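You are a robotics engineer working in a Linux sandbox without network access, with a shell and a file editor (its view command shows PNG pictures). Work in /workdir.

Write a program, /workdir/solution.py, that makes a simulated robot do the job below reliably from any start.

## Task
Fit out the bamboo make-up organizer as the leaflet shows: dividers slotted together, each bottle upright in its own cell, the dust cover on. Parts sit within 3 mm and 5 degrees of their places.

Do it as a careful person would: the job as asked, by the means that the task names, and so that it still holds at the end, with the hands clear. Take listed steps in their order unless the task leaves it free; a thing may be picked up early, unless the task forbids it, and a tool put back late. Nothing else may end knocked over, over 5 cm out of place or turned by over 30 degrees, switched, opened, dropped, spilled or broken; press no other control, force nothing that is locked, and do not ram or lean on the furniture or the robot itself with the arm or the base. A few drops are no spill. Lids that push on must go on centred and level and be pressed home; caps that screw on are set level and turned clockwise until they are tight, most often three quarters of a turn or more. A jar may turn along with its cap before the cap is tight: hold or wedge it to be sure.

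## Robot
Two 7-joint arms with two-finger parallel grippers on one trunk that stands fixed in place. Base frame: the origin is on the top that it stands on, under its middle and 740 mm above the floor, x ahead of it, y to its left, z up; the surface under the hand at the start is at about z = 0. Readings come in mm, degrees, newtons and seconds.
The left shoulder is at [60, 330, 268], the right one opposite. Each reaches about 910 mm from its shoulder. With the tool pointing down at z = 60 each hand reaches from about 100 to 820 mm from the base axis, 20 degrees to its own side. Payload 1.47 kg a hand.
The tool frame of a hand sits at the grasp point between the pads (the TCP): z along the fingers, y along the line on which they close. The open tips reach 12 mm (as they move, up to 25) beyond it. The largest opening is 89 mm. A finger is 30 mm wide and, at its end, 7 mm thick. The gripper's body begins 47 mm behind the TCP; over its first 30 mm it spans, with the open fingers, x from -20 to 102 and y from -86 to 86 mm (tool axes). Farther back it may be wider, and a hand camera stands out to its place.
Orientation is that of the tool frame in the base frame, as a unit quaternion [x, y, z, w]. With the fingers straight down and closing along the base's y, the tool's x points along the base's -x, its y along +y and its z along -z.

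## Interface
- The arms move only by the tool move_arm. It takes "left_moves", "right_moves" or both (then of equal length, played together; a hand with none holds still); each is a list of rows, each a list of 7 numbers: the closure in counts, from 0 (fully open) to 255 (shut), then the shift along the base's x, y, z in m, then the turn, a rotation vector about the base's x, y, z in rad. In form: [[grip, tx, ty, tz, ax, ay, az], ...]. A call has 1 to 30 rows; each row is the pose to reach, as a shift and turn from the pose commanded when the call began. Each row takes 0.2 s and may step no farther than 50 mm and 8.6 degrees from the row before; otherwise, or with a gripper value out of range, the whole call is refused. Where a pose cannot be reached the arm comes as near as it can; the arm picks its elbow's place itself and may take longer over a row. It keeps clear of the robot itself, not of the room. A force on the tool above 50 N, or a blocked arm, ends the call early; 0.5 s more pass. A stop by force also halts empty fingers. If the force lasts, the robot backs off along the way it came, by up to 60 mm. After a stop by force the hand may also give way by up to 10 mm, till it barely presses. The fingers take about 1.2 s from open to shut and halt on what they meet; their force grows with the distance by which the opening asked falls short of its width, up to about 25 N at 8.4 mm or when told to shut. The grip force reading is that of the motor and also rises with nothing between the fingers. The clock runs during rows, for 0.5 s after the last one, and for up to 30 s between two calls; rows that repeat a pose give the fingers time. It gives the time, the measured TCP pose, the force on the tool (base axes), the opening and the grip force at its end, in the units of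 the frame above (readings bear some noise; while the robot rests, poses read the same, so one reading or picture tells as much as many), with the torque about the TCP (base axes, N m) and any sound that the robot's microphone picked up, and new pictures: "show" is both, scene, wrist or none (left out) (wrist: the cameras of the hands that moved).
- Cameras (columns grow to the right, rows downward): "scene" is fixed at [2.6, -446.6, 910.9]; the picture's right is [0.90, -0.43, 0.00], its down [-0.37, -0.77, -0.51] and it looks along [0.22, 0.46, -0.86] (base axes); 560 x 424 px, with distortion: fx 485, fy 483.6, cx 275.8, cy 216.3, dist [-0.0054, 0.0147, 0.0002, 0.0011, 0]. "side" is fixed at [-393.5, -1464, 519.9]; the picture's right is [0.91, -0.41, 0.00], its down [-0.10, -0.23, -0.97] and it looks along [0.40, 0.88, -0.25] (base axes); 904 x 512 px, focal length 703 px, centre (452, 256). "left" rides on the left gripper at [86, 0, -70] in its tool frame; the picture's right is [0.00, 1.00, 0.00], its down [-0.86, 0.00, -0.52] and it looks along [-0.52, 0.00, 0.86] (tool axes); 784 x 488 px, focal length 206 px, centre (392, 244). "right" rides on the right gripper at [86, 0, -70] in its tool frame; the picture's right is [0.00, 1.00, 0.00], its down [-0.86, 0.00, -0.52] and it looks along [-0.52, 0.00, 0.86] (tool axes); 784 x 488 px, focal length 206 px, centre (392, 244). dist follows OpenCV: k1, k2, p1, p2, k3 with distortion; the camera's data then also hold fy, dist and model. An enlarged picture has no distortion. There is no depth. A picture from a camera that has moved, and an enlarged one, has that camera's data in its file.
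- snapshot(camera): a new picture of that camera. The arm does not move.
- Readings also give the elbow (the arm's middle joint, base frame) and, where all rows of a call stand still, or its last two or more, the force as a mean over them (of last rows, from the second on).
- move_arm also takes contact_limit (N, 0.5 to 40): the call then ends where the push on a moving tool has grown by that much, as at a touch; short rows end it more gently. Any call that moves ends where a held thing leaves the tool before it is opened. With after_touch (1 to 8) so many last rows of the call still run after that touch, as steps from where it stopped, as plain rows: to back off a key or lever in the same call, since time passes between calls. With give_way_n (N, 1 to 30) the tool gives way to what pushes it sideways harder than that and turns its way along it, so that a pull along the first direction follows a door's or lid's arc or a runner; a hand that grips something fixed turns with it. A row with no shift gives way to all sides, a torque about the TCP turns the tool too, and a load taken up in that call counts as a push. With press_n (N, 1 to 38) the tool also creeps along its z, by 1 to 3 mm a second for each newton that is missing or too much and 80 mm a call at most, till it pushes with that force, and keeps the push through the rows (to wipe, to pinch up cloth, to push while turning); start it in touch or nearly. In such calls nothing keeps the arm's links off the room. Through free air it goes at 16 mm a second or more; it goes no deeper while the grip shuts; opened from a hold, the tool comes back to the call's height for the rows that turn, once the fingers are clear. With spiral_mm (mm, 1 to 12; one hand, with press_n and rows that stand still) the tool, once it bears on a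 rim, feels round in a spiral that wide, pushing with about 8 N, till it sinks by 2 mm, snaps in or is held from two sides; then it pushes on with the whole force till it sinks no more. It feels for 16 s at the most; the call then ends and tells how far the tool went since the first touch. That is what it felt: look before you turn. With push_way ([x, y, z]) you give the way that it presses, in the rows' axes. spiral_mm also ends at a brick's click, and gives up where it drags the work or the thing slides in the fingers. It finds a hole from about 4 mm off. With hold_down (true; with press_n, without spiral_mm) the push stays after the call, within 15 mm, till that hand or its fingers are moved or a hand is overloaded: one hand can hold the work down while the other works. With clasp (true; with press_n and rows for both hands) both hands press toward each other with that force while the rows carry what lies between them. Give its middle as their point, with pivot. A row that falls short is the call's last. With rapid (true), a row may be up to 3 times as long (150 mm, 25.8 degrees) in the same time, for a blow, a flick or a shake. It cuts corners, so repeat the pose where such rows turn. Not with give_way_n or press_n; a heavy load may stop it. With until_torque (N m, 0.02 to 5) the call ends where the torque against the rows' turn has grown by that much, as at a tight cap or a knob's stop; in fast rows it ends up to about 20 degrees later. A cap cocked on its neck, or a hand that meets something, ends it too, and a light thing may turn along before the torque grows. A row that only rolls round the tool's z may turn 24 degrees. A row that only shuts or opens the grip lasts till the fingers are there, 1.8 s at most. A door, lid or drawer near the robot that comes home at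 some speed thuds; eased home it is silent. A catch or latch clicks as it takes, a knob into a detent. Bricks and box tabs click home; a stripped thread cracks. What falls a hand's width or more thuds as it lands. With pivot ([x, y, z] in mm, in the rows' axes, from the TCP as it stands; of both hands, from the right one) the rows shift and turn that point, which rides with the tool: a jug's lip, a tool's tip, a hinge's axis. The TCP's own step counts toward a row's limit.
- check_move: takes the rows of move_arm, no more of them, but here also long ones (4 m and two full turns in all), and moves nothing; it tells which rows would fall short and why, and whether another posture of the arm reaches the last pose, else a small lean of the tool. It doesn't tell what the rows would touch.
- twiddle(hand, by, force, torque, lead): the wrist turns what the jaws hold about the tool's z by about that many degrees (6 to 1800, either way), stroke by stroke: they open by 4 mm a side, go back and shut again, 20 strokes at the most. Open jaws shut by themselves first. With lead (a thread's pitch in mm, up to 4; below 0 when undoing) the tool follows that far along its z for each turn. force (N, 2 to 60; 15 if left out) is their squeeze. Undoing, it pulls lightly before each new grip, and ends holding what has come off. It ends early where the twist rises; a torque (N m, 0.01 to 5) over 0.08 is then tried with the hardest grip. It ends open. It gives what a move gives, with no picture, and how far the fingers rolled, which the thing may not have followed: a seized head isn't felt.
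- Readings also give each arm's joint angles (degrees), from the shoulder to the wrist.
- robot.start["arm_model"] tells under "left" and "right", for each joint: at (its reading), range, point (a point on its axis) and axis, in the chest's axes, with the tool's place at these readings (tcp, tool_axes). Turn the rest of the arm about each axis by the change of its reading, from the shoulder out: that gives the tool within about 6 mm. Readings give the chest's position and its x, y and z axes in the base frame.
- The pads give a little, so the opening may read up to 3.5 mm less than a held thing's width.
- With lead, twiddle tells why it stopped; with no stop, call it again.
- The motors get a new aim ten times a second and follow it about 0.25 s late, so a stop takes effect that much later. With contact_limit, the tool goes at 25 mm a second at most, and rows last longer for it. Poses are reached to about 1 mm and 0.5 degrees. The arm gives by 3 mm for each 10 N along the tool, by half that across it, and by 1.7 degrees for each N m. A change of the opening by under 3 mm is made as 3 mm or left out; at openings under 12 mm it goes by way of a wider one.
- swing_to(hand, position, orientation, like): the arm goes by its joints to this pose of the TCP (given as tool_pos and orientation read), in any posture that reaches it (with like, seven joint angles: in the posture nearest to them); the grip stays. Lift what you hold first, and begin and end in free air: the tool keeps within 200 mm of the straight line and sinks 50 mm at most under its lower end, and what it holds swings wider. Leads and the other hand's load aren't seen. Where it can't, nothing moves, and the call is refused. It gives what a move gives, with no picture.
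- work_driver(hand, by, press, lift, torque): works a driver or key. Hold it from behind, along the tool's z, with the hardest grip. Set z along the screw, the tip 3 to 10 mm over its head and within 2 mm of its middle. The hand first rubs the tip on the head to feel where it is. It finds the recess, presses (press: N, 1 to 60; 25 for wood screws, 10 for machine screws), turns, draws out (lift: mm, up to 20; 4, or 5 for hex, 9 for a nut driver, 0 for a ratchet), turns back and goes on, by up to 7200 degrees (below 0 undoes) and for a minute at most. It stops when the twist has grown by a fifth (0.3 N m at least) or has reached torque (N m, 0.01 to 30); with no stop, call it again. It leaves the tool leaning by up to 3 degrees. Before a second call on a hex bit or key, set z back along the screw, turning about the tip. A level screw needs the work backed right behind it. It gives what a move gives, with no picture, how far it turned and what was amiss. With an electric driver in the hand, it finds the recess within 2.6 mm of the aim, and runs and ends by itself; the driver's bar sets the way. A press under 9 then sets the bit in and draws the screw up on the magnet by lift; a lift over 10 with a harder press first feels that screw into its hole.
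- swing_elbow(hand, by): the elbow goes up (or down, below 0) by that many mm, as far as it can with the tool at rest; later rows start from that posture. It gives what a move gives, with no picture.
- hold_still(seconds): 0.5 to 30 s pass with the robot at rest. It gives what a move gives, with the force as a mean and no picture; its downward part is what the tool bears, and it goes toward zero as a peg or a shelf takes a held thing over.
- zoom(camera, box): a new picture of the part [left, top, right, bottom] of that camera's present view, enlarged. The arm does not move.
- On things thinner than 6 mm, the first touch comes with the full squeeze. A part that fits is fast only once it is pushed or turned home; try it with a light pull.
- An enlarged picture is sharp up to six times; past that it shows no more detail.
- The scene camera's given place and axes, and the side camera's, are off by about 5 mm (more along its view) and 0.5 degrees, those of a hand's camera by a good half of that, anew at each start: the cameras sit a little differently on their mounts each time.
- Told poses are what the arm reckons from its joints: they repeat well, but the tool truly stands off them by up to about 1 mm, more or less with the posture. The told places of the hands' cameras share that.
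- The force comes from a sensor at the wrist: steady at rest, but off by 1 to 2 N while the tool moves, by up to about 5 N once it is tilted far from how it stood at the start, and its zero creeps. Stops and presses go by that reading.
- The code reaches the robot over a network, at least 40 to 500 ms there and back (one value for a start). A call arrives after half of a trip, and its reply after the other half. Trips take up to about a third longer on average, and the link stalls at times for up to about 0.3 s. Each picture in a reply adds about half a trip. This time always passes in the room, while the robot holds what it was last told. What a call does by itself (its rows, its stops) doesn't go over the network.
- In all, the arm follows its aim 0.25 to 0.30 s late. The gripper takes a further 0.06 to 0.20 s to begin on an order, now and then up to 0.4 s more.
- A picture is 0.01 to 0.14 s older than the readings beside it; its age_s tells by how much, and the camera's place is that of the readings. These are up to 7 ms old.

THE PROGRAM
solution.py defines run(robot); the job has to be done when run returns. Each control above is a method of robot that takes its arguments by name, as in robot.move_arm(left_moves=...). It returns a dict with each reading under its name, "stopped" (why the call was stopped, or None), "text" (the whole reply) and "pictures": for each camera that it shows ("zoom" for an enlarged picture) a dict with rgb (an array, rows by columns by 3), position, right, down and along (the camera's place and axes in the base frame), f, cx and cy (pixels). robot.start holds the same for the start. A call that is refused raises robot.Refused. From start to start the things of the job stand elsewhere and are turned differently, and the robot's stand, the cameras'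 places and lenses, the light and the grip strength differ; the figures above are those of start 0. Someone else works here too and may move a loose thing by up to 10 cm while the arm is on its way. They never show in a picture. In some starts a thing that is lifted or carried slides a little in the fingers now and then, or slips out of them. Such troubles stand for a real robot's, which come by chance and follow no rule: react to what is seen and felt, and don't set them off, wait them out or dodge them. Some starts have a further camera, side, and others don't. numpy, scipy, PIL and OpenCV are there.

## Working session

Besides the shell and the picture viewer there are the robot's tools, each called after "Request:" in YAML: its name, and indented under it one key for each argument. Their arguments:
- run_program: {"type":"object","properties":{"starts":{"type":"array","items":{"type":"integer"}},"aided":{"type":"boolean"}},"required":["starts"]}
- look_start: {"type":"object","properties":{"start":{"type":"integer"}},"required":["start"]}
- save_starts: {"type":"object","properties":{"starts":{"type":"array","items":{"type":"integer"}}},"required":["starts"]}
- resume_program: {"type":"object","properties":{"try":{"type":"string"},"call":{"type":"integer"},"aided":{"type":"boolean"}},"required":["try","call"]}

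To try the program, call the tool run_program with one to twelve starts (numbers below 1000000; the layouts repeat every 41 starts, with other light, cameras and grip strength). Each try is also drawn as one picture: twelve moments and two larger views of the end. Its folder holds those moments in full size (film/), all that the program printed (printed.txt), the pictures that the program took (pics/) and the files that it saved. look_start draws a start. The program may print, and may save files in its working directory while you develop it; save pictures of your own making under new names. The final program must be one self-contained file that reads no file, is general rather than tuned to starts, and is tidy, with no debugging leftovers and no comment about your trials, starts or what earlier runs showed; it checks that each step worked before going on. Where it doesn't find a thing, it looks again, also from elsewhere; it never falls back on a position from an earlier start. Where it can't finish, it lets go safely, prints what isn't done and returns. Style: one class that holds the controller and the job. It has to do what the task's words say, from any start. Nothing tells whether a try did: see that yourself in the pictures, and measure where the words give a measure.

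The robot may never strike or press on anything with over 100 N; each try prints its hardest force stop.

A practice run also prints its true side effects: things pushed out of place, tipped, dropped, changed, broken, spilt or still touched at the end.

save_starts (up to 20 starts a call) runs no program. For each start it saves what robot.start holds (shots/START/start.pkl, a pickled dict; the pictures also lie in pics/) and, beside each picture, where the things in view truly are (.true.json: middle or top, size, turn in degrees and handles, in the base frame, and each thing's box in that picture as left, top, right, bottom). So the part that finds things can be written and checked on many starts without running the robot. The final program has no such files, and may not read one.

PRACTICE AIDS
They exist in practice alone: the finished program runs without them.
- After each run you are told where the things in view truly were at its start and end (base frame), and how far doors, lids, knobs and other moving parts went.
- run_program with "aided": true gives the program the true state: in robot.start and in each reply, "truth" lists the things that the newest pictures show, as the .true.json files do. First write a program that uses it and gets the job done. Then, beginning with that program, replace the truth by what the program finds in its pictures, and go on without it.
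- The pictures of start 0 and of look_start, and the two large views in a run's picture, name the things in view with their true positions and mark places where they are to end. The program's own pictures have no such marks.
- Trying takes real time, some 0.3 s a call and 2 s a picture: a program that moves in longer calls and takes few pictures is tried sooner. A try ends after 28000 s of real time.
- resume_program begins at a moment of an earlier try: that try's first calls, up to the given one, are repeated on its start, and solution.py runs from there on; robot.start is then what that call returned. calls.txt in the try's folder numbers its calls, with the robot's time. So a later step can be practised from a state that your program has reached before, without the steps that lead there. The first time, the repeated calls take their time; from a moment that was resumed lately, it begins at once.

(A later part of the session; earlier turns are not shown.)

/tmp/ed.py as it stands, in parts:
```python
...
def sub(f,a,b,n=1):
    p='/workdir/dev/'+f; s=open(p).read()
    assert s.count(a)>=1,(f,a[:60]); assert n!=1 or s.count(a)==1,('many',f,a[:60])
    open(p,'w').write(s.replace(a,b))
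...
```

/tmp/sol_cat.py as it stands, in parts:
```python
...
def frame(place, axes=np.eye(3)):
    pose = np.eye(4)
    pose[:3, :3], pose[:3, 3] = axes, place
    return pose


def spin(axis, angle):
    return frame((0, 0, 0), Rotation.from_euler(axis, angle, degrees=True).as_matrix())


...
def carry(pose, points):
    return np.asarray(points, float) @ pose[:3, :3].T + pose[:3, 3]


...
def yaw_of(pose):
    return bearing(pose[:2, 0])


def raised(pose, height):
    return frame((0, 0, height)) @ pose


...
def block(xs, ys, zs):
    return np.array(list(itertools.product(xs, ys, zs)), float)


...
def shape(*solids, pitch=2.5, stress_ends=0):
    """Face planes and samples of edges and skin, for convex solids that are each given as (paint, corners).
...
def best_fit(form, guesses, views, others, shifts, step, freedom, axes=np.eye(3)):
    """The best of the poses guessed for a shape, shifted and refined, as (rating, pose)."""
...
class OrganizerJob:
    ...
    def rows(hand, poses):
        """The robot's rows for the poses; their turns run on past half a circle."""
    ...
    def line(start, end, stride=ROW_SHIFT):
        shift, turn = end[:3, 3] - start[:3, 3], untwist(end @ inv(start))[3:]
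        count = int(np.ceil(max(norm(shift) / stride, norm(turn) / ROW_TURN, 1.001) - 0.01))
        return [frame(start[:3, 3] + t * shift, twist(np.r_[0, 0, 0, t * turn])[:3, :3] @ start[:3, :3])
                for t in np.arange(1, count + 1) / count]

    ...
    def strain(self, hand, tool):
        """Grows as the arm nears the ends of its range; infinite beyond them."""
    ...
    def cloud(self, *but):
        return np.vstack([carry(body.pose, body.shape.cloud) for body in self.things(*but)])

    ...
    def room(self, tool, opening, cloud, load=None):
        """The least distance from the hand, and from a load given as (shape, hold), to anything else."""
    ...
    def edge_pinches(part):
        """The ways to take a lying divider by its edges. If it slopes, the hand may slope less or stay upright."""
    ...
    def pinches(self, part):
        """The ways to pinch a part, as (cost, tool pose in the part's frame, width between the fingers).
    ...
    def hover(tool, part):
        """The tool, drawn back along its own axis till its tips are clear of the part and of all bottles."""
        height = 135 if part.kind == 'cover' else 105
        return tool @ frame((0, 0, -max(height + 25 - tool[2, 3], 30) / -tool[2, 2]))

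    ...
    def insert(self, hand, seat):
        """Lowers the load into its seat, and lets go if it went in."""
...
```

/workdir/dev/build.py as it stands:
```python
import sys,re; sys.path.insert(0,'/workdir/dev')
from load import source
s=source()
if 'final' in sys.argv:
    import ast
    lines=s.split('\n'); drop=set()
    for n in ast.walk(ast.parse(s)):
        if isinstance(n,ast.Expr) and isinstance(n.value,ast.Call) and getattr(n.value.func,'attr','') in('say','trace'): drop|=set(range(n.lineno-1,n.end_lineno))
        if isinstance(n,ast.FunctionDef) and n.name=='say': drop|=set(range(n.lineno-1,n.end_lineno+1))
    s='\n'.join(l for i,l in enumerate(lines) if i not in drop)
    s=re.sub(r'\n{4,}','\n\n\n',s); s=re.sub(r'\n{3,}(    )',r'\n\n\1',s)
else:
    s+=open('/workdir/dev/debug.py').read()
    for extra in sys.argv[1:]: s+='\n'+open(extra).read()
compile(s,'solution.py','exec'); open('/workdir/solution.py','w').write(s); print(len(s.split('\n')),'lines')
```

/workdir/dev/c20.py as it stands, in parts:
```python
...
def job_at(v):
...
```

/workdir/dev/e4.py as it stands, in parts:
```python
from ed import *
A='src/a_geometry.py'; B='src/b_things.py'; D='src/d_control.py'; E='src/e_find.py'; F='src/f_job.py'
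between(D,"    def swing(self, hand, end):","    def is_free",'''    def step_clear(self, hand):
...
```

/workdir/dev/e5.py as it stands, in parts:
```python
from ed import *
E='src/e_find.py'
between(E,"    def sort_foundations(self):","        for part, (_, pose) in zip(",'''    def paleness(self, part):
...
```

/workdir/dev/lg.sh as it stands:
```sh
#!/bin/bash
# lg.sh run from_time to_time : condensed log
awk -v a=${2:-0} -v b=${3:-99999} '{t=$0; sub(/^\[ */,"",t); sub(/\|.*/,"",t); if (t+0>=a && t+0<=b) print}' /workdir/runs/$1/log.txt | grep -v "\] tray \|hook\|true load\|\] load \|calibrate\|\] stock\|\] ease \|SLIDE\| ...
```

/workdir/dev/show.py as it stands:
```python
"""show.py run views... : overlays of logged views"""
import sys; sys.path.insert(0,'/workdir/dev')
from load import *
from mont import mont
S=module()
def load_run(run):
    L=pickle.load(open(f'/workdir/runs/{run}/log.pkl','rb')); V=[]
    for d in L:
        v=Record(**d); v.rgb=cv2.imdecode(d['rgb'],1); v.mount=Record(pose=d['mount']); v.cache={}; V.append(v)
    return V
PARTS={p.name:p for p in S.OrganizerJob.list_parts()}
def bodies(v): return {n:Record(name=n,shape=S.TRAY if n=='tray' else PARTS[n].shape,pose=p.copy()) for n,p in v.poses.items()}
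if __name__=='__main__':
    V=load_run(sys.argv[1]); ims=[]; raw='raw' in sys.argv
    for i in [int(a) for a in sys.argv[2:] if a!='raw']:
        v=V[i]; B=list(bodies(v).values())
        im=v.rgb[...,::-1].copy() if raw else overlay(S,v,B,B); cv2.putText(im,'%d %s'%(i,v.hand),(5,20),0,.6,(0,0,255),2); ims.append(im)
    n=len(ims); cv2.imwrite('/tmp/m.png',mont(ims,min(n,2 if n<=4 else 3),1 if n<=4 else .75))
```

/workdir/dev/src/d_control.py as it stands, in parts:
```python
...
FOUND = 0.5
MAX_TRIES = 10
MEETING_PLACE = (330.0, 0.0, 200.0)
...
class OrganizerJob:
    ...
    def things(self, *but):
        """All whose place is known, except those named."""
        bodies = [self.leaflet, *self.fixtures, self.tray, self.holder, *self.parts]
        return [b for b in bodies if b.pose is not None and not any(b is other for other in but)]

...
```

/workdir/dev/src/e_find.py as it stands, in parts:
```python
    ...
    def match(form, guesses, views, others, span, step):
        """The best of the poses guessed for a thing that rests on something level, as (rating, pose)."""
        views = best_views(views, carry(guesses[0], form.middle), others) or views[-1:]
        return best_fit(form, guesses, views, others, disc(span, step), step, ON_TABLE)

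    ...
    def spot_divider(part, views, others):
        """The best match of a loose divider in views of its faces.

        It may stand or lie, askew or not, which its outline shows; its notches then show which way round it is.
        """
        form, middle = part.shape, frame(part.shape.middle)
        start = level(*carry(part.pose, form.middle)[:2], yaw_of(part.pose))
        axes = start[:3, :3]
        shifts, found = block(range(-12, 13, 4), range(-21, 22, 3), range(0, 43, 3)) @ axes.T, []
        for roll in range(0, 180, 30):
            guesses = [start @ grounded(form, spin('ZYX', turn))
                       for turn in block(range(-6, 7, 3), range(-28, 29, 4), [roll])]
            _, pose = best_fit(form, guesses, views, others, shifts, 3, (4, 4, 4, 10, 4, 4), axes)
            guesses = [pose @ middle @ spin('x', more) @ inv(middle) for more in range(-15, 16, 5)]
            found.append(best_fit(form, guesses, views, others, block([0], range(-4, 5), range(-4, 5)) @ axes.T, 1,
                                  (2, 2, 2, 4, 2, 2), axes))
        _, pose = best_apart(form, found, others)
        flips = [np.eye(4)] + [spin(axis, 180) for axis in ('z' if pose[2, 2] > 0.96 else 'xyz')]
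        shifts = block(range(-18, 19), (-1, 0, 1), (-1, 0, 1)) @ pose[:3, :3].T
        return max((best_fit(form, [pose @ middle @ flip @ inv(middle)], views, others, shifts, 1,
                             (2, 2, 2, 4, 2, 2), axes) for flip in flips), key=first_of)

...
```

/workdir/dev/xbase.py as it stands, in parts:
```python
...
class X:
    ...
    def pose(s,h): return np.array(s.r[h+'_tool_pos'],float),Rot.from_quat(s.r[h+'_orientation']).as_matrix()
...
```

View /tmp/m.png

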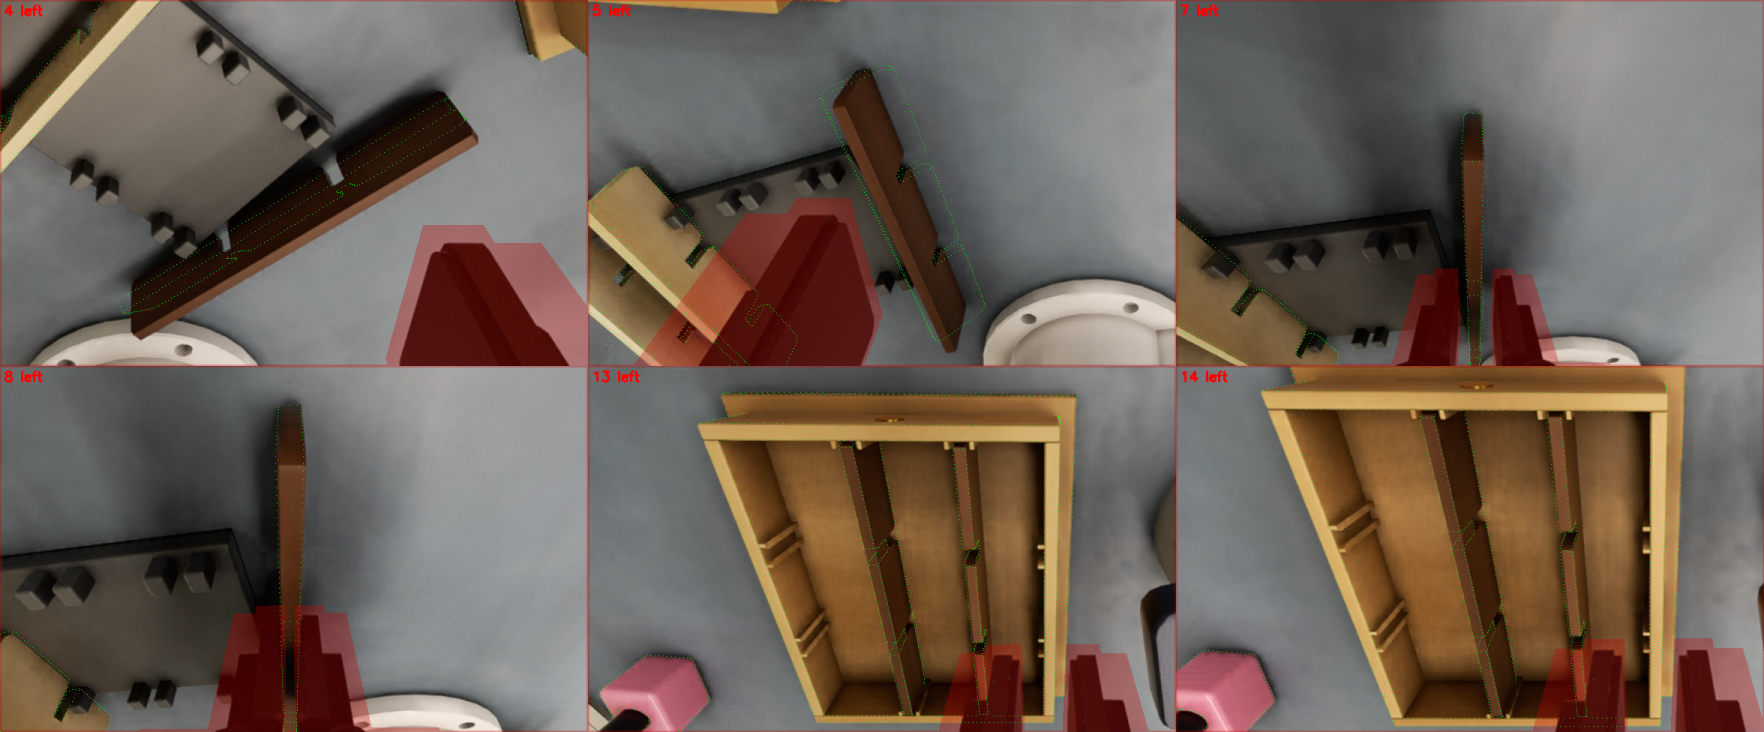

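```bash
cd /workdir/dev && cat > /tmp/e7.py <<'E'
from ed import *
sub('src/e_find.py',"[spin(axis, 180) for axis in ('z' if pose[2, 2] > 0.96 else 'xyz')]","[spin(axis, 180) for axis in 'xyz']")
sub('src/d_control.py',"MAX_TRIES = 10","MAX_TRIES = 12")
E
PYTHONPATH=. python3 /tmp/e7.py
cat > c35.py <<'E'
"""flip margins in divider studies, starting from the studied pose"""
import sys,re,glob,time; sys.path.insert(0,'/workdir/dev')
from c20 import *
from multiprocessing import Pool
def one(d):
    run=d.split('/')[-1]; V=None; name=None; out=[]; seen=set()
    for l in open(d+'/log.txt'):
        m=re.match(r'.*\|v(\d+)\] study (\S+)',l)
        if m and float(m[2])>.5:
            V=V or load_run(run); i=int(m[1])
            if i+1>=len(V): continue
            J=job_at(V[i+1])
            moved=[p for p in J.parts[:4] if p.pose is not None and p.rack_row is None and p.name in V[i].poses and not np.allclose(p.pose,V[i].poses[p.name],atol=.01) and norm(p.pose[:2,3]-V[i].poses[p.name][:2,3])<25]
            if len(moved)!=1: continue
            p=moved[0]; views=V[i-1:i+1]; O=J.things(p); form=p.shape; mid=S.frame(form.middle); pose=p.pose
            c=S.carry(pose,form.middle); ts=[t for t in V[i].truth if p.name.split()[0] in t['name'] and 'divider' in t['name']]
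            t=min(ts,key=lambda t:norm(c-t['centre'])); key=(tuple(t['centre']),t['tilt'])
            if key in seen or abs(pose[2,2])<.7: continue
            seen.add(key); axes=S.spin('z',S.yaw_of(pose))[:3,:3]
            sh=S.block(range(-18,19),(-1,0,1),(-1,0,1))@pose[:3,:3].T
            R=[S.best_fit(form,[pose@mid@f@inv(mid)],views,O,sh,1,(2,2,2,4,2,2),axes) for f in [np.eye(4)]+[S.spin(a,180) for a in 'xyz']]
            up=t['tilt']<90
            good=max(s for s,q in R if (q[2,2]>0)==up); bad=max(s for s,q in R if (q[2,2]>0)!=up)
            out.append('%s%s:%d %.2f%+.2f'%(p.name[0],run[1:3],t['tilt'],good,good-bad))
            for v in views: v.cache.clear()
    return out
if __name__=='__main__':
    ds=[d for d in sorted(glob.glob('/workdir/runs/02[58]_*')+glob.glob('/workdir/runs/0[34]*')) if glob.glob(d+'/log.pkl')]
    print(' | '.join(sum(Pool(2).map(one,ds,1),[])))
E
timeout 570 python3 c35.py
```

```text
multiprocessing.pool.RemoteTraceback: 
"""
Traceback (most recent call last):
  File "/workdir/dev/c35.py", line 9, in one
    if m and float(m[2])>.5:
             ~~~~~^^^^^^
ValueError: could not convert string to float: '[0.74'
"""

The above exception was the direct cause of the following exception:

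Traceback (most recent call last):
  File "/workdir/dev/c35.py", line 29, in <module>
    print(' | '.join(sum(Pool(2).map(one,ds,1),[])))
                         ~~~~~~~~~~~^^^^^^^^^^
ValueError: could not convert string to float: '[0.74'
```

```bash
cd /workdir/dev && sed -i 's/study (\\S+)/study ([0-9.]+)/' c35.py && timeout 570 python3 c35.py 2>&1 | tail -5
```

```text
l28:0 0.79+0.07 | l28:0 0.79+0.14 | l28:0 0.78+0.13 | l28:0 0.79+0.13 | l28:0 0.78+0.13 | l30:0 0.69+0.09 | l30:0 0.75+0.14 | l32:0 0.78+0.13 | l37:0 0.74+0.10 | l37:0 0.76+0.13 | l37:0 0.73+0.11 | l37:129 0.60+0.08 | l37:0 0.73+0.11 | l37:0 0.77+0.12 | s37:0 0.76+0.15 | s37:0 0.74+0.19 | l37:0 0.73+0.08 | l37:8 0.78+0.11 | s37:1 0.77+0.12 | s37:0 0.55+0.04 | l38:0 0.75+0.12 | s38:0 0.76+0.19 | l38:0 0.72+0.09 | s38:146 0.83+0.18 | s38:0 0.75+0.15 | s38:145 0.84+0.19 | l38:0 0.75+0.14 | l38:0 0.80+0.15 | s38:0 0.77+0.19 | s38:0 0.70+0.17 | l38:0 0.77+0.12 | s39:145 0.82+0.18 | s39:0 0.74+0.17 | l40:180 0.76+0.17
```

```bash
cd /workdir && python3 dev/build.py dev/inj5.py
```

```text
2003 lines
```

Request:
run_program:
  starts: [113,114,116,119,121,135]
  aided: true

```text
start 113: the program ran to its end; ended at 1066 s after 526 calls; force stops 0; side effects: none; picture: runs/041_start113/film.png
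truly, at the start (base frame, mm): bamboo organizer middle [298.0, -14.0, 19.0], turned -86.0 degrees; long brown divider middle [168.0, 255.0, 23.0], turned -86.0 degrees; short cream divider middle [248.0, 261.0, 23.0], turned -86.0 degrees; long brown divider middle [208.0, 258.0, 23.0], turned -86.0 degrees; short cream divider middle [288.0, 263.0, 23.0], turned -86.0 degrees; brown foundation bottle middle [232.0, -138.0, 37.0], turned -95.0 degrees; beige foundation bottle middle [471.0, -252.0, 37.0], turned -9.0 degrees; cream foundation bottle middle [442.0, 77.0, 37.0], turned 178.0 degrees; purple nail lacquer bottle middle [358.0, -237.0, 35.0], turned -163.0 degrees; red nail lacquer bottle middle [69.0, -143.0, 35.0], turned -171.0 degrees; pink nail lacquer bottle middle [447.0, -80.0, 35.0], turned -125.0 degrees; green serum bottle middle [452.0, -393.0, 39.0], turned -5.0 degrees; orange serum bottle middle [316.0, -314.0, 39.0], turned 32.0 degrees; blue serum bottle middle [147.0, -103.0, 39.0], turned -73.0 degrees; clear dust cover middle [603.0, 320.0, 55.0], turned -85.0 degrees; organizer leaflet middle [667.0, -52.0, 133.0], turned -82.0 degrees
truly, at the end (base frame, mm): bamboo organizer middle [297.0, -15.0, 19.0], turned -85.0 degrees; long brown divider middle [295.0, 16.0, 23.0], turned 4.0 degrees; short cream divider middle [271.0, -17.0, 23.0], turned -85.0 degrees; long brown divider middle [298.0, -29.0, 23.0], turned 4.0 degrees; short cream divider middle [323.0, -13.0, 23.0], turned -85.0 degrees; brown foundation bottle middle [232.0, -138.0, 37.0], turned -95.0 degrees; beige foundation bottle middle [471.0, -252.0, 37.0], turned -9.0 degrees; cream foundation bottle middle [442.0, 77.0, 37.0], turned 178.0 degrees; purple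 nail lacquer bottle middle [358.0, -237.0, 35.0], turned -163.0 degrees; red nail lacquer bottle middle [69.0, -143.0, 35.0], turned -171.0 degrees; pink nail lacquer bottle middle [447.0, -80.0, 35.0], turned -125.0 degrees; green serum bottle middle [452.0, -393.0, 39.0], turned -5.0 degrees; orange serum bottle middle [316.0, -314.0, 39.0], turned 32.0 degrees; blue serum bottle middle [147.0, -103.0, 39.0], turned -73.0 degrees; clear dust cover middle [603.0, 320.0, 55.0], turned -85.0 degrees
[ 827|c404|v70] SHORT right None [ -0.16  -0.35 -28.8    0.04   0.11   0.03] 4.80 [-0.5  0
END done 4 events 1 worst 453.8 mm 86 deg; bad: 10 cpu 379 MB 448

start 114: the program ran to its end; ended at 1612 s after 680 calls; force stops 0; side effects: none; picture: runs/041_start114/film.png
truly, at the start (base frame, mm): bamboo organizer middle [349.0, 105.0, 19.0], turned -75.0 degrees; long brown divider middle [181.0, 327.0, 23.0], turned -70.0 degrees; short cream divider middle [256.0, 355.0, 23.0], turned -70.0 degrees; long brown divider middle [218.0, 341.0, 23.0], turned -70.0 degrees; short cream divider middle [293.0, 369.0, 23.0], turned -70.0 degrees; brown foundation bottle middle [356.0, -316.0, 37.0], turned 124.0 degrees; beige foundation bottle middle [202.0, 98.0, 37.0], turned 94.0 degrees; cream foundation bottle middle [402.0, -106.0, 37.0], turned -19.0 degrees; purple nail lacquer bottle middle [430.0, -283.0, 35.0], turned -124.0 degrees; red nail lacquer bottle middle [132.0, -81.0, 35.0], turned 124.0 degrees; pink nail lacquer bottle middle [243.0, -253.0, 35.0], turned -177.0 degrees; green serum bottle middle [367.0, -41.0, 39.0], turned -164.0 degrees; orange serum bottle middle [293.0, -72.0, 39.0], turned 83.0 degrees; blue serum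 bottle middle [222.0, -96.0, 39.0], turned -41.0 degrees; clear dust cover middle [477.0, 342.0, 55.0], turned -8.0 degrees; divider holder middle [237.0, 348.0, 9.0], turned -70.0 degrees
truly, at the end (base frame, mm): bamboo organizer middle [349.0, 105.0, 19.0], turned -75.0 degrees; long brown divider middle [353.0, 91.0, 23.0], turned 15.0 degrees; short cream divider middle [324.0, 98.0, 23.0], turned -75.0 degrees; long brown divider middle [341.0, 134.0, 23.0], turned 15.0 degrees; short cream divider middle [308.0, 375.0, 13.0], turned -69.0 degrees; brown foundation bottle middle [356.0, -316.0, 37.0], turned 124.0 degrees; beige foundation bottle middle [202.0, 98.0, 37.0], turned 94.0 degrees; cream foundation bottle middle [402.0, -106.0, 37.0], turned -19.0 degrees; purple nail lacquer bottle middle [430.0, -283.0, 35.0], turned -124.0 degrees; red nail lacquer bottle middle [132.0, -81.0, 35.0], turned 124.0 degrees; pink nail lacquer bottle middle [243.0, -253.0, 35.0], turned -177.0 degrees; green serum bottle middle [367.0, -41.0, 39.0], turned -164.0 degrees; orange serum bottle middle [293.0, -72.0, 39.0], turned 83.0 degrees; blue serum bottle middle [222.0, -96.0, 39.0], turned -41.0 degrees; clear dust cover middle [482.0, 461.0, 55.0], turned 0.0 degrees
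Stopped: the short divider 2 would not go into its place. Not done: short divider 2, cream foundation, beige foundation, brown foundation, pink lacquer, red lacquer, purple lacquer, blue serum, orange serum, green serum, dust cover
[1076|c554|v85] NO PLAN short divider 2
[1163|c597|v91] NO PLAN short divider 2
[1206|c605|v93] NO PLAN short divider 2
[1250|c613|v95] NO PLAN short divider 2
[1294|c621|v97] NO PLAN short divider 2
[1338|c629|v99] NO PLAN short divider 2
END done 3 events 13 worst 483.1 mm 78 deg; bad: 11 cpu 1036 MB 451

start 116: the program ran to its end; ended at 929 s after 501 calls; force stops 0; side effects: none; picture: runs/041_start116/film.png
truly, at the start (base frame, mm): bamboo organizer middle [278.0, -28.0, 19.0], turned -90.0 degrees; long brown divider middle [231.0, 200.0, 23.0], turned -94.0 degrees; short cream divider middle [311.0, 195.0, 23.0], turned -94.0 degrees; long brown divider middle [271.0, 197.0, 23.0], turned -94.0 degrees; short cream divider middle [351.0, 192.0, 23.0], turned -94.0 degrees; brown foundation bottle middle [371.0, -243.0, 37.0], turned -48.0 degrees; beige foundation bottle middle [68.0, -221.0, 37.0], turned -48.0 degrees; cream foundation bottle middle [435.0, -29.0, 37.0], turned -56.0 degrees; purple nail lacquer bottle middle [57.0, -81.0, 35.0], turned 65.0 degrees; red nail lacquer bottle middle [463.0, 50.0, 35.0], turned 137.0 degrees; pink nail lacquer bottle middle [243.0, -416.0, 35.0], turned 143.0 degrees; green serum bottle middle [297.0, -219.0, 39.0], turned 111.0 degrees; orange serum bottle middle [145.0, -74.0, 39.0], turned 105.0 degrees; blue serum bottle middle [438.0, -244.0, 39.0], turned -19.0 degrees; clear dust cover middle [431.0, 410.0, 55.0], turned -85.0 degrees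; divider holder middle [291.0, 196.0, 9.0], turned -94.0 degrees
truly, at the end (base frame, mm): bamboo organizer middle [278.0, -29.0, 19.0], turned -90.0 degrees; long brown divider middle [278.0, -43.0, 23.0], turned -1.0 degrees; short cream divider middle [252.0, -28.0, 23.0], turned -90.0 degrees; long brown divider middle [279.0, 2.0, 23.0], turned -1.0 degrees; short cream divider middle [304.0, -29.0, 23.0], turned -90.0 degrees; brown foundation bottle middle [371.0, -243.0, 37.0], turned -48.0 degrees; beige foundation bottle middle [68.0, -221.0, 37.0], turned -48.0 degrees; cream foundation bottle middle [435.0, -29.0, 37.0], turned -56.0 degrees; purple nail lacquer bottle middle [57.0, -81.0, 35.0], turned 65.0 degrees; red nail lacquer bottle middle [463.0, 50.0, 35.0], turned 137.0 degrees; pink nail lacquer bottle middle [243.0, -416.0, 35.0], turned 143.0 degrees; green serum bottle middle [297.0, -219.0, 39.0], turned 111.0 degrees; orange serum bottle middle [145.0, -74.0, 39.0], turned 105.0 degrees; blue serum bottle middle [438.0, -244.0, 39.0], turned -19.0 degrees; clear dust cover middle [431.0, 410.0, 55.0], turned -85.0 degrees
[ 605|c332|v66] NO PLAN short divider 2
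END done 4 events 1 worst 465.0 mm 53 deg; bad: 10 cpu 401 MB 432

start 119: the program ran to its end; ended at 1661 s after 693 calls; force stops 0; side effects: none; picture: runs/041_start119/film.png
truly, at the start (base frame, mm): bamboo organizer middle [328.0, 150.0, 19.0], turned -4.0 degrees; long brown divider middle [174.0, 375.0, 23.0], turned -95.0 degrees; short cream divider middle [254.0, 368.0, 23.0], turned -95.0 degrees; long brown divider middle [214.0, 372.0, 23.0], turned -95.0 degrees; short cream divider middle [294.0, 365.0, 23.0], turned -95.0 degrees; brown foundation bottle middle [274.0, -273.0, 37.0], turned -100.0 degrees; beige foundation bottle middle [484.0, -164.0, 37.0], turned 65.0 degrees; cream foundation bottle middle [406.0, -16.0, 37.0], turned 141.0 degrees; purple nail lacquer bottle middle [137.0, 161.0, 35.0], turned 177.0 degrees; red nail lacquer bottle middle [326.0, -72.0, 35.0], turned -142.0 degrees; pink nail lacquer bottle middle [181.0, 10.0, 35.0], turned 9.0 degrees; green serum bottle middle [221.0, -64.0, 39.0], turned 28.0 degrees; orange serum bottle middle [104.0, -94.0, 39.0], turned 78.0 degrees; blue serum bottle middle [423.0, -86.0, 39.0], turned 116.0 degrees; clear dust cover middle [481.0, 417.0, 55.0], turned -10.0 degrees; organizer leaflet middle [695.0, 45.0, 133.0], turned -90.0 degrees
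truly, at the end (base frame, mm): bamboo organizer middle [328.0, 150.0, 19.0], turned -3.0 degrees; long brown divider middle [129.0, 413.0, 3.0], turned -76.0 degrees; short cream divider middle [260.0, 366.0, 23.0], turned -92.0 degrees; long brown divider middle [298.0, 152.0, 23.0], turned 87.0 degrees; short cream divider middle [300.0, 365.0, 23.0], turned -92.0 degrees; brown foundation bottle middle [274.0, -273.0, 37.0], turned -100.0 degrees; beige foundation bottle middle [484.0, -164.0, 37.0], turned 65.0 degrees; cream foundation bottle middle [406.0, -16.0, 37.0], turned 141.0 degrees; purple nail lacquer bottle middle [137.0, 161.0, 35.0], turned 177.0 degrees; red nail lacquer bottle middle [326.0, -72.0, 35.0], turned -142.0 degrees; pink nail lacquer bottle middle [181.0, 10.0, 35.0], turned 9.0 degrees; green serum bottle middle [221.0, -64.0, 39.0], turned 28.0 degrees; orange serum bottle middle [104.0, -94.0, 39.0], turned 78.0 degrees; blue serum bottle middle [423.0, -86.0, 39.0], turned 116.0 degrees; clear dust cover middle [481.0, 417.0, 55.0], turned -10.0 degrees
Stopped: the long divider 2 would not go into its place. Not done: long divider 2, short divider 1, short divider 2, cream foundation, beige foundation, brown foundation, pink lacquer, red lacquer, purple lacquer, blue serum, orange serum, green serum, dust cover
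[1655|c690|v96] FAILED the long divider 2 would not go into its place
END done 1 events 1 worst 478.6 mm 89 deg; bad: 13 cpu 649 MB 429

start 121: the program ran to its end; ended at 866 s after 425 calls; force stops 0; side effects: none; picture: runs/041_start121/film.png
truly, at the start (base frame, mm): bamboo organizer middle [361.0, 164.0, 19.0], turned -165.0 degrees; long brown divider middle [202.0, 420.0, 23.0], turned -82.0 degrees; short cream divider middle [281.0, 431.0, 23.0], turned -82.0 degrees; long brown divider middle [241.0, 426.0, 23.0], turned -82.0 degrees; short cream divider middle [320.0, 437.0, 23.0], turned -82.0 degrees; brown foundation bottle middle [156.0, 21.0, 37.0], turned -107.0 degrees; beige foundation bottle middle [318.0, -168.0, 37.0], turned -150.0 degrees; cream foundation bottle middle [219.0, -72.0, 37.0], turned -129.0 degrees; purple nail lacquer bottle middle [455.0, -166.0, 35.0], turned -4.0 degrees; red nail lacquer bottle middle [355.0, -6.0, 35.0], turned -113.0 degrees; pink nail lacquer bottle middle [487.0, -40.0, 35.0], turned 3.0 degrees; green serum bottle middle [142.0, -137.0, 39.0], turned -33.0 degrees; orange serum bottle middle [414.0, -266.0, 39.0], turned -165.0 degrees; blue serum bottle middle [293.0, -77.0, 39.0], turned -8.0 degrees; clear dust cover middle [499.0, 415.0, 55.0], turned 10.0 degrees; divider holder middle [261.0, 428.0, 9.0], turned -82.0 degrees
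truly, at the end (base frame, mm): bamboo organizer middle [361.0, 163.0, 19.0], turned -165.0 degrees; long brown divider middle [347.0, 160.0, 23.0], turned 105.0 degrees; short cream divider middle [367.0, 138.0, 23.0], turned -165.0 degrees; long brown divider middle [391.0, 171.0, 23.0], turned 105.0 degrees; short cream divider middle [355.0, 189.0, 23.0], turned -165.0 degrees; brown foundation bottle middle [156.0, 21.0, 37.0], turned -107.0 degrees; beige foundation bottle middle [318.0, -168.0, 37.0], turned -150.0 degrees; cream foundation bottle middle [219.0, -72.0, 37.0], turned -129.0 degrees; purple nail lacquer bottle middle [455.0, -166.0, 35.0], turned -4.0 degrees; red nail lacquer bottle middle [355.0, -6.0, 35.0], turned -113.0 degrees; pink nail lacquer bottle middle [487.0, -40.0, 35.0], turned 3.0 degrees; green serum bottle middle [142.0, -137.0, 39.0], turned -33.0 degrees; orange serum bottle middle [414.0, -266.0, 39.0], turned -165.0 degrees; blue serum bottle middle [293.0, -77.0, 39.0], turned -8.0 degrees; clear dust cover middle [499.0, 415.0, 55.0], turned 10.0 degrees; divider holder middle [259.0, 428.0, 9.0], turned -82.0 degrees

END done 4 events 0 worst 428.6 mm 58 deg; bad: 10 cpu 273 MB 433

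start 135: the program ran to its end; ended at 954 s after 783 calls; force stops 0; side effects: none; picture: runs/041_start135/film.png
truly, at the start (base frame, mm): bamboo organizer middle [285.0, 66.0, 19.0], turned 12.0 degrees; long brown divider middle [154.0, 315.0, 23.0], turned -83.0 degrees; short cream divider middle [233.0, 325.0, 23.0], turned -83.0 degrees; long brown divider middle [194.0, 320.0, 23.0], turned -83.0 degrees; short cream divider middle [273.0, 330.0, 23.0], turned -83.0 degrees; brown foundation bottle middle [473.0, -236.0, 37.0], turned 46.0 degrees; beige foundation bottle middle [458.0, -102.0, 37.0], turned -53.0 degrees; cream foundation bottle middle [113.0, -219.0, 37.0], turned -32.0 degrees; purple nail lacquer bottle middle [389.0, -239.0, 35.0], turned -120.0 degrees; red nail lacquer bottle middle [177.0, -170.0, 35.0], turned 61.0 degrees; pink nail lacquer bottle middle [302.0, -168.0, 35.0], turned -128.0 degrees; green serum bottle middle [359.0, -90.0, 39.0], turned 113.0 degrees; orange serum bottle middle [440.0, 134.0, 39.0], turned 69.0 degrees; blue serum bottle middle [246.0, -277.0, 39.0], turned -92.0 degrees; clear dust cover middle [449.0, 298.0, 55.0], turned 4.0 degrees; organizer leaflet middle [628.0, -90.0, 133.0], turned -91.0 degrees
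truly, at the end (base frame, mm): bamboo organizer middle [285.0, 66.0, 19.0], turned 12.0 degrees; long brown divider middle [169.0, 314.0, 17.0], turned -83.0 degrees; short cream divider middle [233.0, 325.0, 23.0], turned -83.0 degrees; long brown divider middle [256.0, 60.0, 23.0], turned -78.0 degrees; short cream divider middle [272.0, 330.0, 23.0], turned -83.0 degrees; brown foundation bottle middle [473.0, -236.0, 37.0], turned 46.0 degrees; beige foundation bottle middle [458.0, -102.0, 37.0], turned -53.0 degrees; cream foundation bottle middle [113.0, -219.0, 37.0], turned -32.0 degrees; purple nail lacquer bottle middle [389.0, -239.0, 35.0], turned -120.0 degrees; red nail lacquer bottle middle [177.0, -170.0, 35.0], turned 61.0 degrees; pink nail lacquer bottle middle [302.0, -168.0, 35.0], turned -128.0 degrees; green serum bottle middle [359.0, -90.0, 39.0], turned 113.0 degrees; orange serum bottle middle [440.0, 134.0, 39.0], turned 69.0 degrees; blue serum bottle middle [246.0, -277.0, 39.0], turned -92.0 degrees; clear dust cover middle [449.0, 298.0, 55.0], turned 4.0 degrees; divider holder middle [213.0, 323.0, 9.0], turned -83.0 degrees
Stopped: the long divider 2 was not found. Not done: long divider 2, short divider 1, short divider 2, cream foundation, beige foundation, brown foundation, pink lacquer, red lacquer, purple lacquer, blue serum, orange serum, green serum, dust cover
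[ 938|c767|v37] FAILED the long divider 2 was not found
END done 1 events 1 worst 423.3 mm 95 deg; bad: 13 cpu 262 MB 429
```

```bash
cd /workdir; echo == 114; W=150 dev/lg.sh 041_start114 950 1170 | grep -v "recheck\|seated\|LOSE"; echo == 119;  W=170 dev/lg.sh 041_start119 290 1000 | grep -v "true study\|seated"; echo == 135;  W=170 dev/lg.sh 041_start135 290 1000 | grep -v "true study\|seated" | awk '!/check:/ || n++<6'
```

```text
== 114
[ 967|c488|v74] plan short divider 1 left spot -8.00 tilt 0.00 rolls -79.05 -34.81 room 10.08 4.42
[ 985|c499|v76] grip 4.80 [ 17. -44. -46. 181. -46. 44. -52.]
[1044|c552|v85] study 0.84 2
[1044|c552|v85] true study [ 0.3 0.32 -0.43] yaw 0.35 tilt 138 138.18
[1076|c554|v85] NO PLAN short divider 2
[1084|c557|v85] plan dust cover left spot 0.00 tilt -0.00 rolls 5.28 -2.20 room 93.00 93.00
[1084|c557|v85] CLEAR dust cover
[1094|c564|v87] grip 23.60 [ 0. -0. -2. 138. -0. 42. 6.]
[1130|c595|v91] study 0.85 2
[1130|c595|v91] true study [ 0.3 0.11 -0.82] yaw 0.32 tilt 138 138.44
[1163|c597|v91] NO PLAN short divider 2
== 119
[ 331|c162|v34] plan long divider 2 left spot -9.37 tilt -22.00 rolls 35.14 -47.85 room 13.00 13.03
[ 340|c166|v35] recheck long divider 2 0.70 [ 0.51 0.69 -0.06]
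[ 346|c169|v36] recheck long divider 2 0.71 [-0.43 -0.35 -0.02]
[ 349|c170|v36] grip 4.70 [-11. -58. -61. 181. -38. 65. 64.]
[ 355|c174|v37] LOSE long divider 2 [175.64 374.5 65.63] [136, 379, 3], 'yaw': -85, 'tilt': 90, z: [0, 5]}
[ 360|c177|v38] landed long divider 2 from [175. 375.] -95 [([136, 379, 3], -85, 90, [0, 5]), ([298, 152, 23], 87, 0, [8, 38])]
[ 360|c177|v38] find long divider 2 0.74 [121.38 377.15 2.5 67.04 72.67 72.67]
[ 379|c183|v40] study 0.81 2
[ 411|c186|v40] plan long divider 2 left spot 65.55 tilt -20.14 rolls 22.30 20.53 room 4.71 100.00
[ 418|c189|v41] recheck long divider 2 0.81 [ 0.01 0.01 -0. ]
[ 426|c193|v42] recheck long divider 2 0.72 [ 0.01 0. -0. ]
[ 428|c194|v42] grip 29.90 [-43. -34. -40. 180. -19. 49. 36.]
[ 428|c195|v43] true lying [136, 379, 3] [136.76 378.64 3.19] tilt 90 89.65
[ 432|c197|v43] LOSE long divider 2 [121.7 377.38 99.4 ] [127, 393, 3], 'yaw': -79, 'tilt': 90, z: [0, 5]}
[ 432|c197|v43] DROP left None [ 0.12 -0.11 0.6 -0. 0. -0. ] 0.00 [ 0. -0.5 0.1]
[ 436|c200|v44] find long divider 2 0.72 [112.82 388.47 2.5 63.99 76.94 76.94]
[ 454|c206|v46] study 0.80 2
[ 485|c209|v46] plan long divider 2 left spot 53.55 tilt -19.97 rolls 22.50 21.08 room 4.97 100.00
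[ 492|c212|v47] recheck long divider 2 0.77 [ 0.02 0. -0. ]
[ 503|c218|v48] recheck long divider 2 0.66 [ 0. 0. -0.]
[ 506|c219|v48] grip 29.90 [-48. -38. -43. 181. -23. 51. 38.]
[ 506|c220|v49] true lying [128, 393, 3] [128.7 392.07 3.57] tilt 90 89.65
[ 531|c229|v49] HANDOVER 0.00 29.90 [ 0.3 -0.8 0.3] [ 0.2 -0.5 0.8]
[ 534|c231|v49] PUT BACK long divider 2
[ 582|c258|v51] study 0.79 2
[ 614|c261|v51] plan long divider 2 left spot 53.55 tilt -20.13 rolls 22.65 21.08 room 4.71 100.00
[ 620|c264|v52] recheck long divider 2 0.80 [ 0.01 0.01 -0. ]
[ 634|c272|v53] recheck long divider 2 0.73 [ 0. 0. -0.]
[ 637|c273|v53] grip 29.90 [-50. -36. -41. 181. -20. 50. 36.]
[ 637|c274|v54] true lying [129, 395, 3] [128.84 394.21 3.09] tilt 90 89.51
[ 640|c276|v54] LOSE long divider 2 [114.37 390.81 99.34] [120, 412, 3], 'yaw': -76, 'tilt': 90, z: [0, 5]}
[ 640|c276|v54] DROP left None [-0.45 0.17 0.64 0.06 0.25 -0.01] 0.00 [ 0. -0.9 -0.2]
[ 645|c279|v55] find long divider 2 0.72 [105.36 407.3 2.5 61.81 79.81 79.81]
[ 662|c285|v57] study 0.81 2
[ 694|c288|v57] plan long divider 2 left spot 53.55 tilt -20.13 rolls 20.86 21.08 room 4.75 100.00
[ 700|c291|v58] recheck long divider 2 0.78 [ 0.01 0.01 -0. ]
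[ 710|c296|v59] recheck long divider 2 0.64 [ 0.01 -0. -0. ]
[ 712|c297|v59] grip 29.90 [-56. -31. -36. 179. -14. 47. 31.]
[ 712|c298|v60] true lying [120, 411, 3] [120.14 411.35 3.18] tilt 90 89.77
[ 738|c307|v60] HANDOVER 0.00 29.90 [ 0.3 -0.3 0.4] [ 0.2 -0.8 0.3]
[ 742|c309|v60] PUT BACK long divider 2
[ 789|c336|v62] study 0.82 2
[ 821|c339|v62] plan long divider 2 left spot 53.55 tilt -20.14 rolls 21.72 21.08 room 5.05 100.00
[ 828|c342|v63] recheck long divider 2 0.78 [ 0.01 0. -0. ]
[ 837|c347|v64] recheck long divider 2 0.67 [ 0. -0. -0.]
[ 840|c348|v64] grip 29.90 [-64. -28. -24. 179. -4. 46. 26.]
[ 840|c349|v65] true lying [121, 413, 3] [121.96 411.99 3.23] tilt 90 89.67
[ 867|c359|v65] HANDOVER 0.00 29.90 [ 0.5 -0.7 0.3] [ 0.2 -0.8 0.6]
[ 870|c361|v65] PUT BACK long divider 2
[ 922|c392|v67] study 0.82 2
[ 954|c395|v67] plan long divider 2 left spot 53.55 tilt 20.11 rolls -157.83 75.29 room 5.02 100.00
[ 962|c398|v68] recheck long divider 2 0.74 [-0.02 0.01 0. ]
[ 973|c404|v69] recheck long divider 2 0.73 [ 0.02 0. -0. ]
[ 975|c405|v69] grip 29.90 [ -29. -63. -81. 174. -58. 71. -116.]
[ 975|c406|v70] true lying [122, 413, 3] [122.07 412.9 3.31] tilt 90 89.39
[ 988|c411|v70] check: right (row 26: the arm would meet the other arm; short by 11 mm and 1 degrees; no clear posture reach
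[ 988|c412|v70] check: right (row 27: the arm would meet the other arm; short by 25 mm and 1 degrees; no clear posture reach
[ 988|c413|v70] check: right (row 18: the arm would meet the other arm; short by 25 mm and 3 degrees; no clear posture reach
[ 990|c415|v70] PUT BACK long divider 2
== 135
[ 296|c140|v27] recheck long divider 1 0.76 [-0.01 -0.46 -0.01]
[ 299|c141|v27] grip 4.80 [ 66. -52. -46. 181. -50. 64. -15.]
[ 353|c186|v34] check: left (row 10: joint 2, 4 at its end (1 is at the shoulder); short by 2 mm and 11 degrees; another pos
[ 368|c192|v34] check: right (row 9: the arm would meet the robot's body; short by 4 mm and 0 degrees; no clear posture reac
[ 368|c193|v34] check: right (row 8: the arm would meet the other arm; short by 23 mm and 2 degrees; no clear posture reache
[ 368|c195|v34] plan long divider 2 left spot 60.20 tilt -12.00 rolls -33.06 -23.30 room 9.81 3.63
[ 377|c199|v35] recheck long divider 2 0.64 [ 0.13 -0.27 -0.21]
[ 390|c206|v36] recheck long divider 2 0.52 [-0.75 0.19 -0.04]
[ 392|c207|v36] grip 4.80 [ 96. -106. -79. 181. -75. 118. 15.]
[ 398|c211|v37] LOSE long divider 2 [151.8 318.63 57.78] [169, 314, 17], 'yaw': -83, 'tilt': 118, z: [8, 27]}
[ 491|c301|v37] NO PARKING left
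[ 505|c317|v37] NO PARKING left
[ 521|c333|v37] NO PARKING left
[ 536|c349|v37] NO PARKING left
[ 551|c365|v37] NO PARKING left
[ 567|c381|v37] NO PARKING left
[ 583|c397|v37] NO PARKING left
[ 598|c413|v37] NO PARKING left
[ 613|c429|v37] NO PARKING left
[ 629|c445|v37] NO PARKING left
[ 644|c461|v37] NO PARKING left
[ 660|c477|v37] NO PARKING left
[ 675|c493|v37] NO PARKING left
[ 690|c509|v37] NO PARKING left
[ 705|c525|v37] NO PARKING left
[ 721|c541|v37] NO PARKING left
[ 736|c557|v37] NO PARKING left
[ 752|c573|v37] NO PARKING left
[ 767|c589|v37] NO PARKING left
[ 782|c605|v37] NO PARKING left
[ 798|c621|v37] NO PARKING left
[ 813|c637|v37] NO PARKING left
[ 828|c653|v37] NO PARKING left
[ 844|c669|v37] NO PARKING left
[ 860|c685|v37] NO PARKING left
[ 875|c701|v37] NO PARKING left
[ 891|c717|v37] NO PARKING left
[ 907|c733|v37] NO PARKING left
[ 922|c749|v37] NO PARKING left
[ 937|c765|v37] NO PARKING left
[ 938|c767|v37] landed long divider 2 from [152. 315.] -82 [([169, 314, 17], -83, 118, [8, 27]), ([256, 60, 23], -78, 0, [8, 38])]
[ 938|c767|v37] find long divider 2 -0.15 [119.8 310.63 8. 0. 0. -82.37]
[ 938|c767|v37] FAILED the long divider 2 was not found
[ 952|c781|v37] NO PARKING left
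[ 954|c783|v37] end worst 423.3 mm 95 deg; bad: 13
```

```bash
cd /workdir/dev && cat > c36.py <<'E'
from c20 import *
import itertools
V=load_run('041_start135'); v=V[37]; J=job_at(v); p=J.parts[1]; p.pose=None
t=S.raised(v.tool,50); cl=J.cloud()
print('tool',t[:3,3],t[:3,2],[(dz,round(float(J.room(S.raised(t,dz),0,cl)),1),round(float(J.room(S.raised(t,dz),88,cl)),1)) for dz in(-50,-20,0,20,40,80,120)])
V=load_run('041_start114'); J=job_at(V[92])
for h in J.hands: h.parked=False; h.tool=None
p=J.parts[3]; cloud=J.cloud(p); rows=[]
print(S.carry(p.pose,p.shape.middle),p.pose[:3,2])
for c,pinch,w in itertools.chain(J.pinches(p),J.edge_pinches(p)):
    t=p.pose@pinch; way=[t]+J.line(t,J.hover(t,p),25)
    st=[float(round(J.strain(h,t),1)) for h in J.hands]
    rows.append((float(round(min(J.room(x,w+11,cloud) for x in way),1)),st,int(pinch[0,3]),round(np.degrees(np.arccos(np.clip(-t[2,2],-1,1)))),w))
for f in (lambda r:r[4]==5, lambda r:r[4]==5 and min(r[1])<99, lambda r:r[4]>5 and min(r[1])<99): print(sorted(filter(f,rows),key=lambda r:-r[0])[:4])
E
python3 c36.py; grep -c . ../runs/041_start135/calls.txt; sed -n 209,218p ../runs/041_start135/calls.txt; grep "SHORT" ../runs/041_start113/log.txt; W=150 ./lg.sh 041_start113 790 860
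```

```text
tool [160.9 254.6  99.5] [-0.03  0.21 -0.98] [(-50, 10.7, 14.9), (-20, 13.7, 13.7), (0, 12.9, 12.9), (20, 12.1, 12.1), (40, 11.2, 11.2), (80, 9.6, 9.6), (120, 7.9, 7.9)]
[307.79 375.24  13.82] [ 0.62  0.23 -0.75]
[(0.0, [inf, inf], -8, 42, 5), (0.0, [inf, 12.9], -2, 43, 5), (0.0, [inf, inf], -13, 43, 5), (0.0, [3.2, 8.6], 1, 46, 5)]
[(0.0, [inf, 12.9], -2, 43, 5), (0.0, [3.2, 8.6], 1, 46, 5), (0.0, [0.8, 5.6], 5, 50, 5), (0.0, [6.5, inf], -21, 51, 5)]
[(3.6, [0.1, inf], 61, 0, 28.5), (3.6, [0.0, inf], 70, 20, 28.5), (3.6, [1.1, inf], 61, 0, 28.5), (3.6, [1.9, inf], 70, 20, 28.5)]
783
209 394.4 s move_arm
210 396.5 s move_arm
211 398.3 s move_arm
212 400.4 s swing_elbow
213 401.2 s check_move
214 403.0 s swing_elbow
215 404.0 s check_move
216 405.5 s swing_elbow
217 405.8 s check_move
218 407.6 s swing_elbow
[ 827|c404|v70] SHORT right None [ -0.16  -0.35 -28.8    0.04   0.11   0.03] 4.80 [-0.5  0.1  0.1]
[ 803|c394|v70] HANDOVER 5.10 29.90 [-0.3 -0.7 -0.2] [-0.7 0.4 0. ]
[ 827|c404|v70] SHORT right None [ -0.16 -0.35 -28.8 0.04 0.11 0.03] 4.80 [-0.5 0.1 0.1]
[ 836|c412|v72] study 0.82 2
[ 836|c412|v72] true study [-0.26 1.58 -0.08] yaw -0.42 tilt 90 90.37
```

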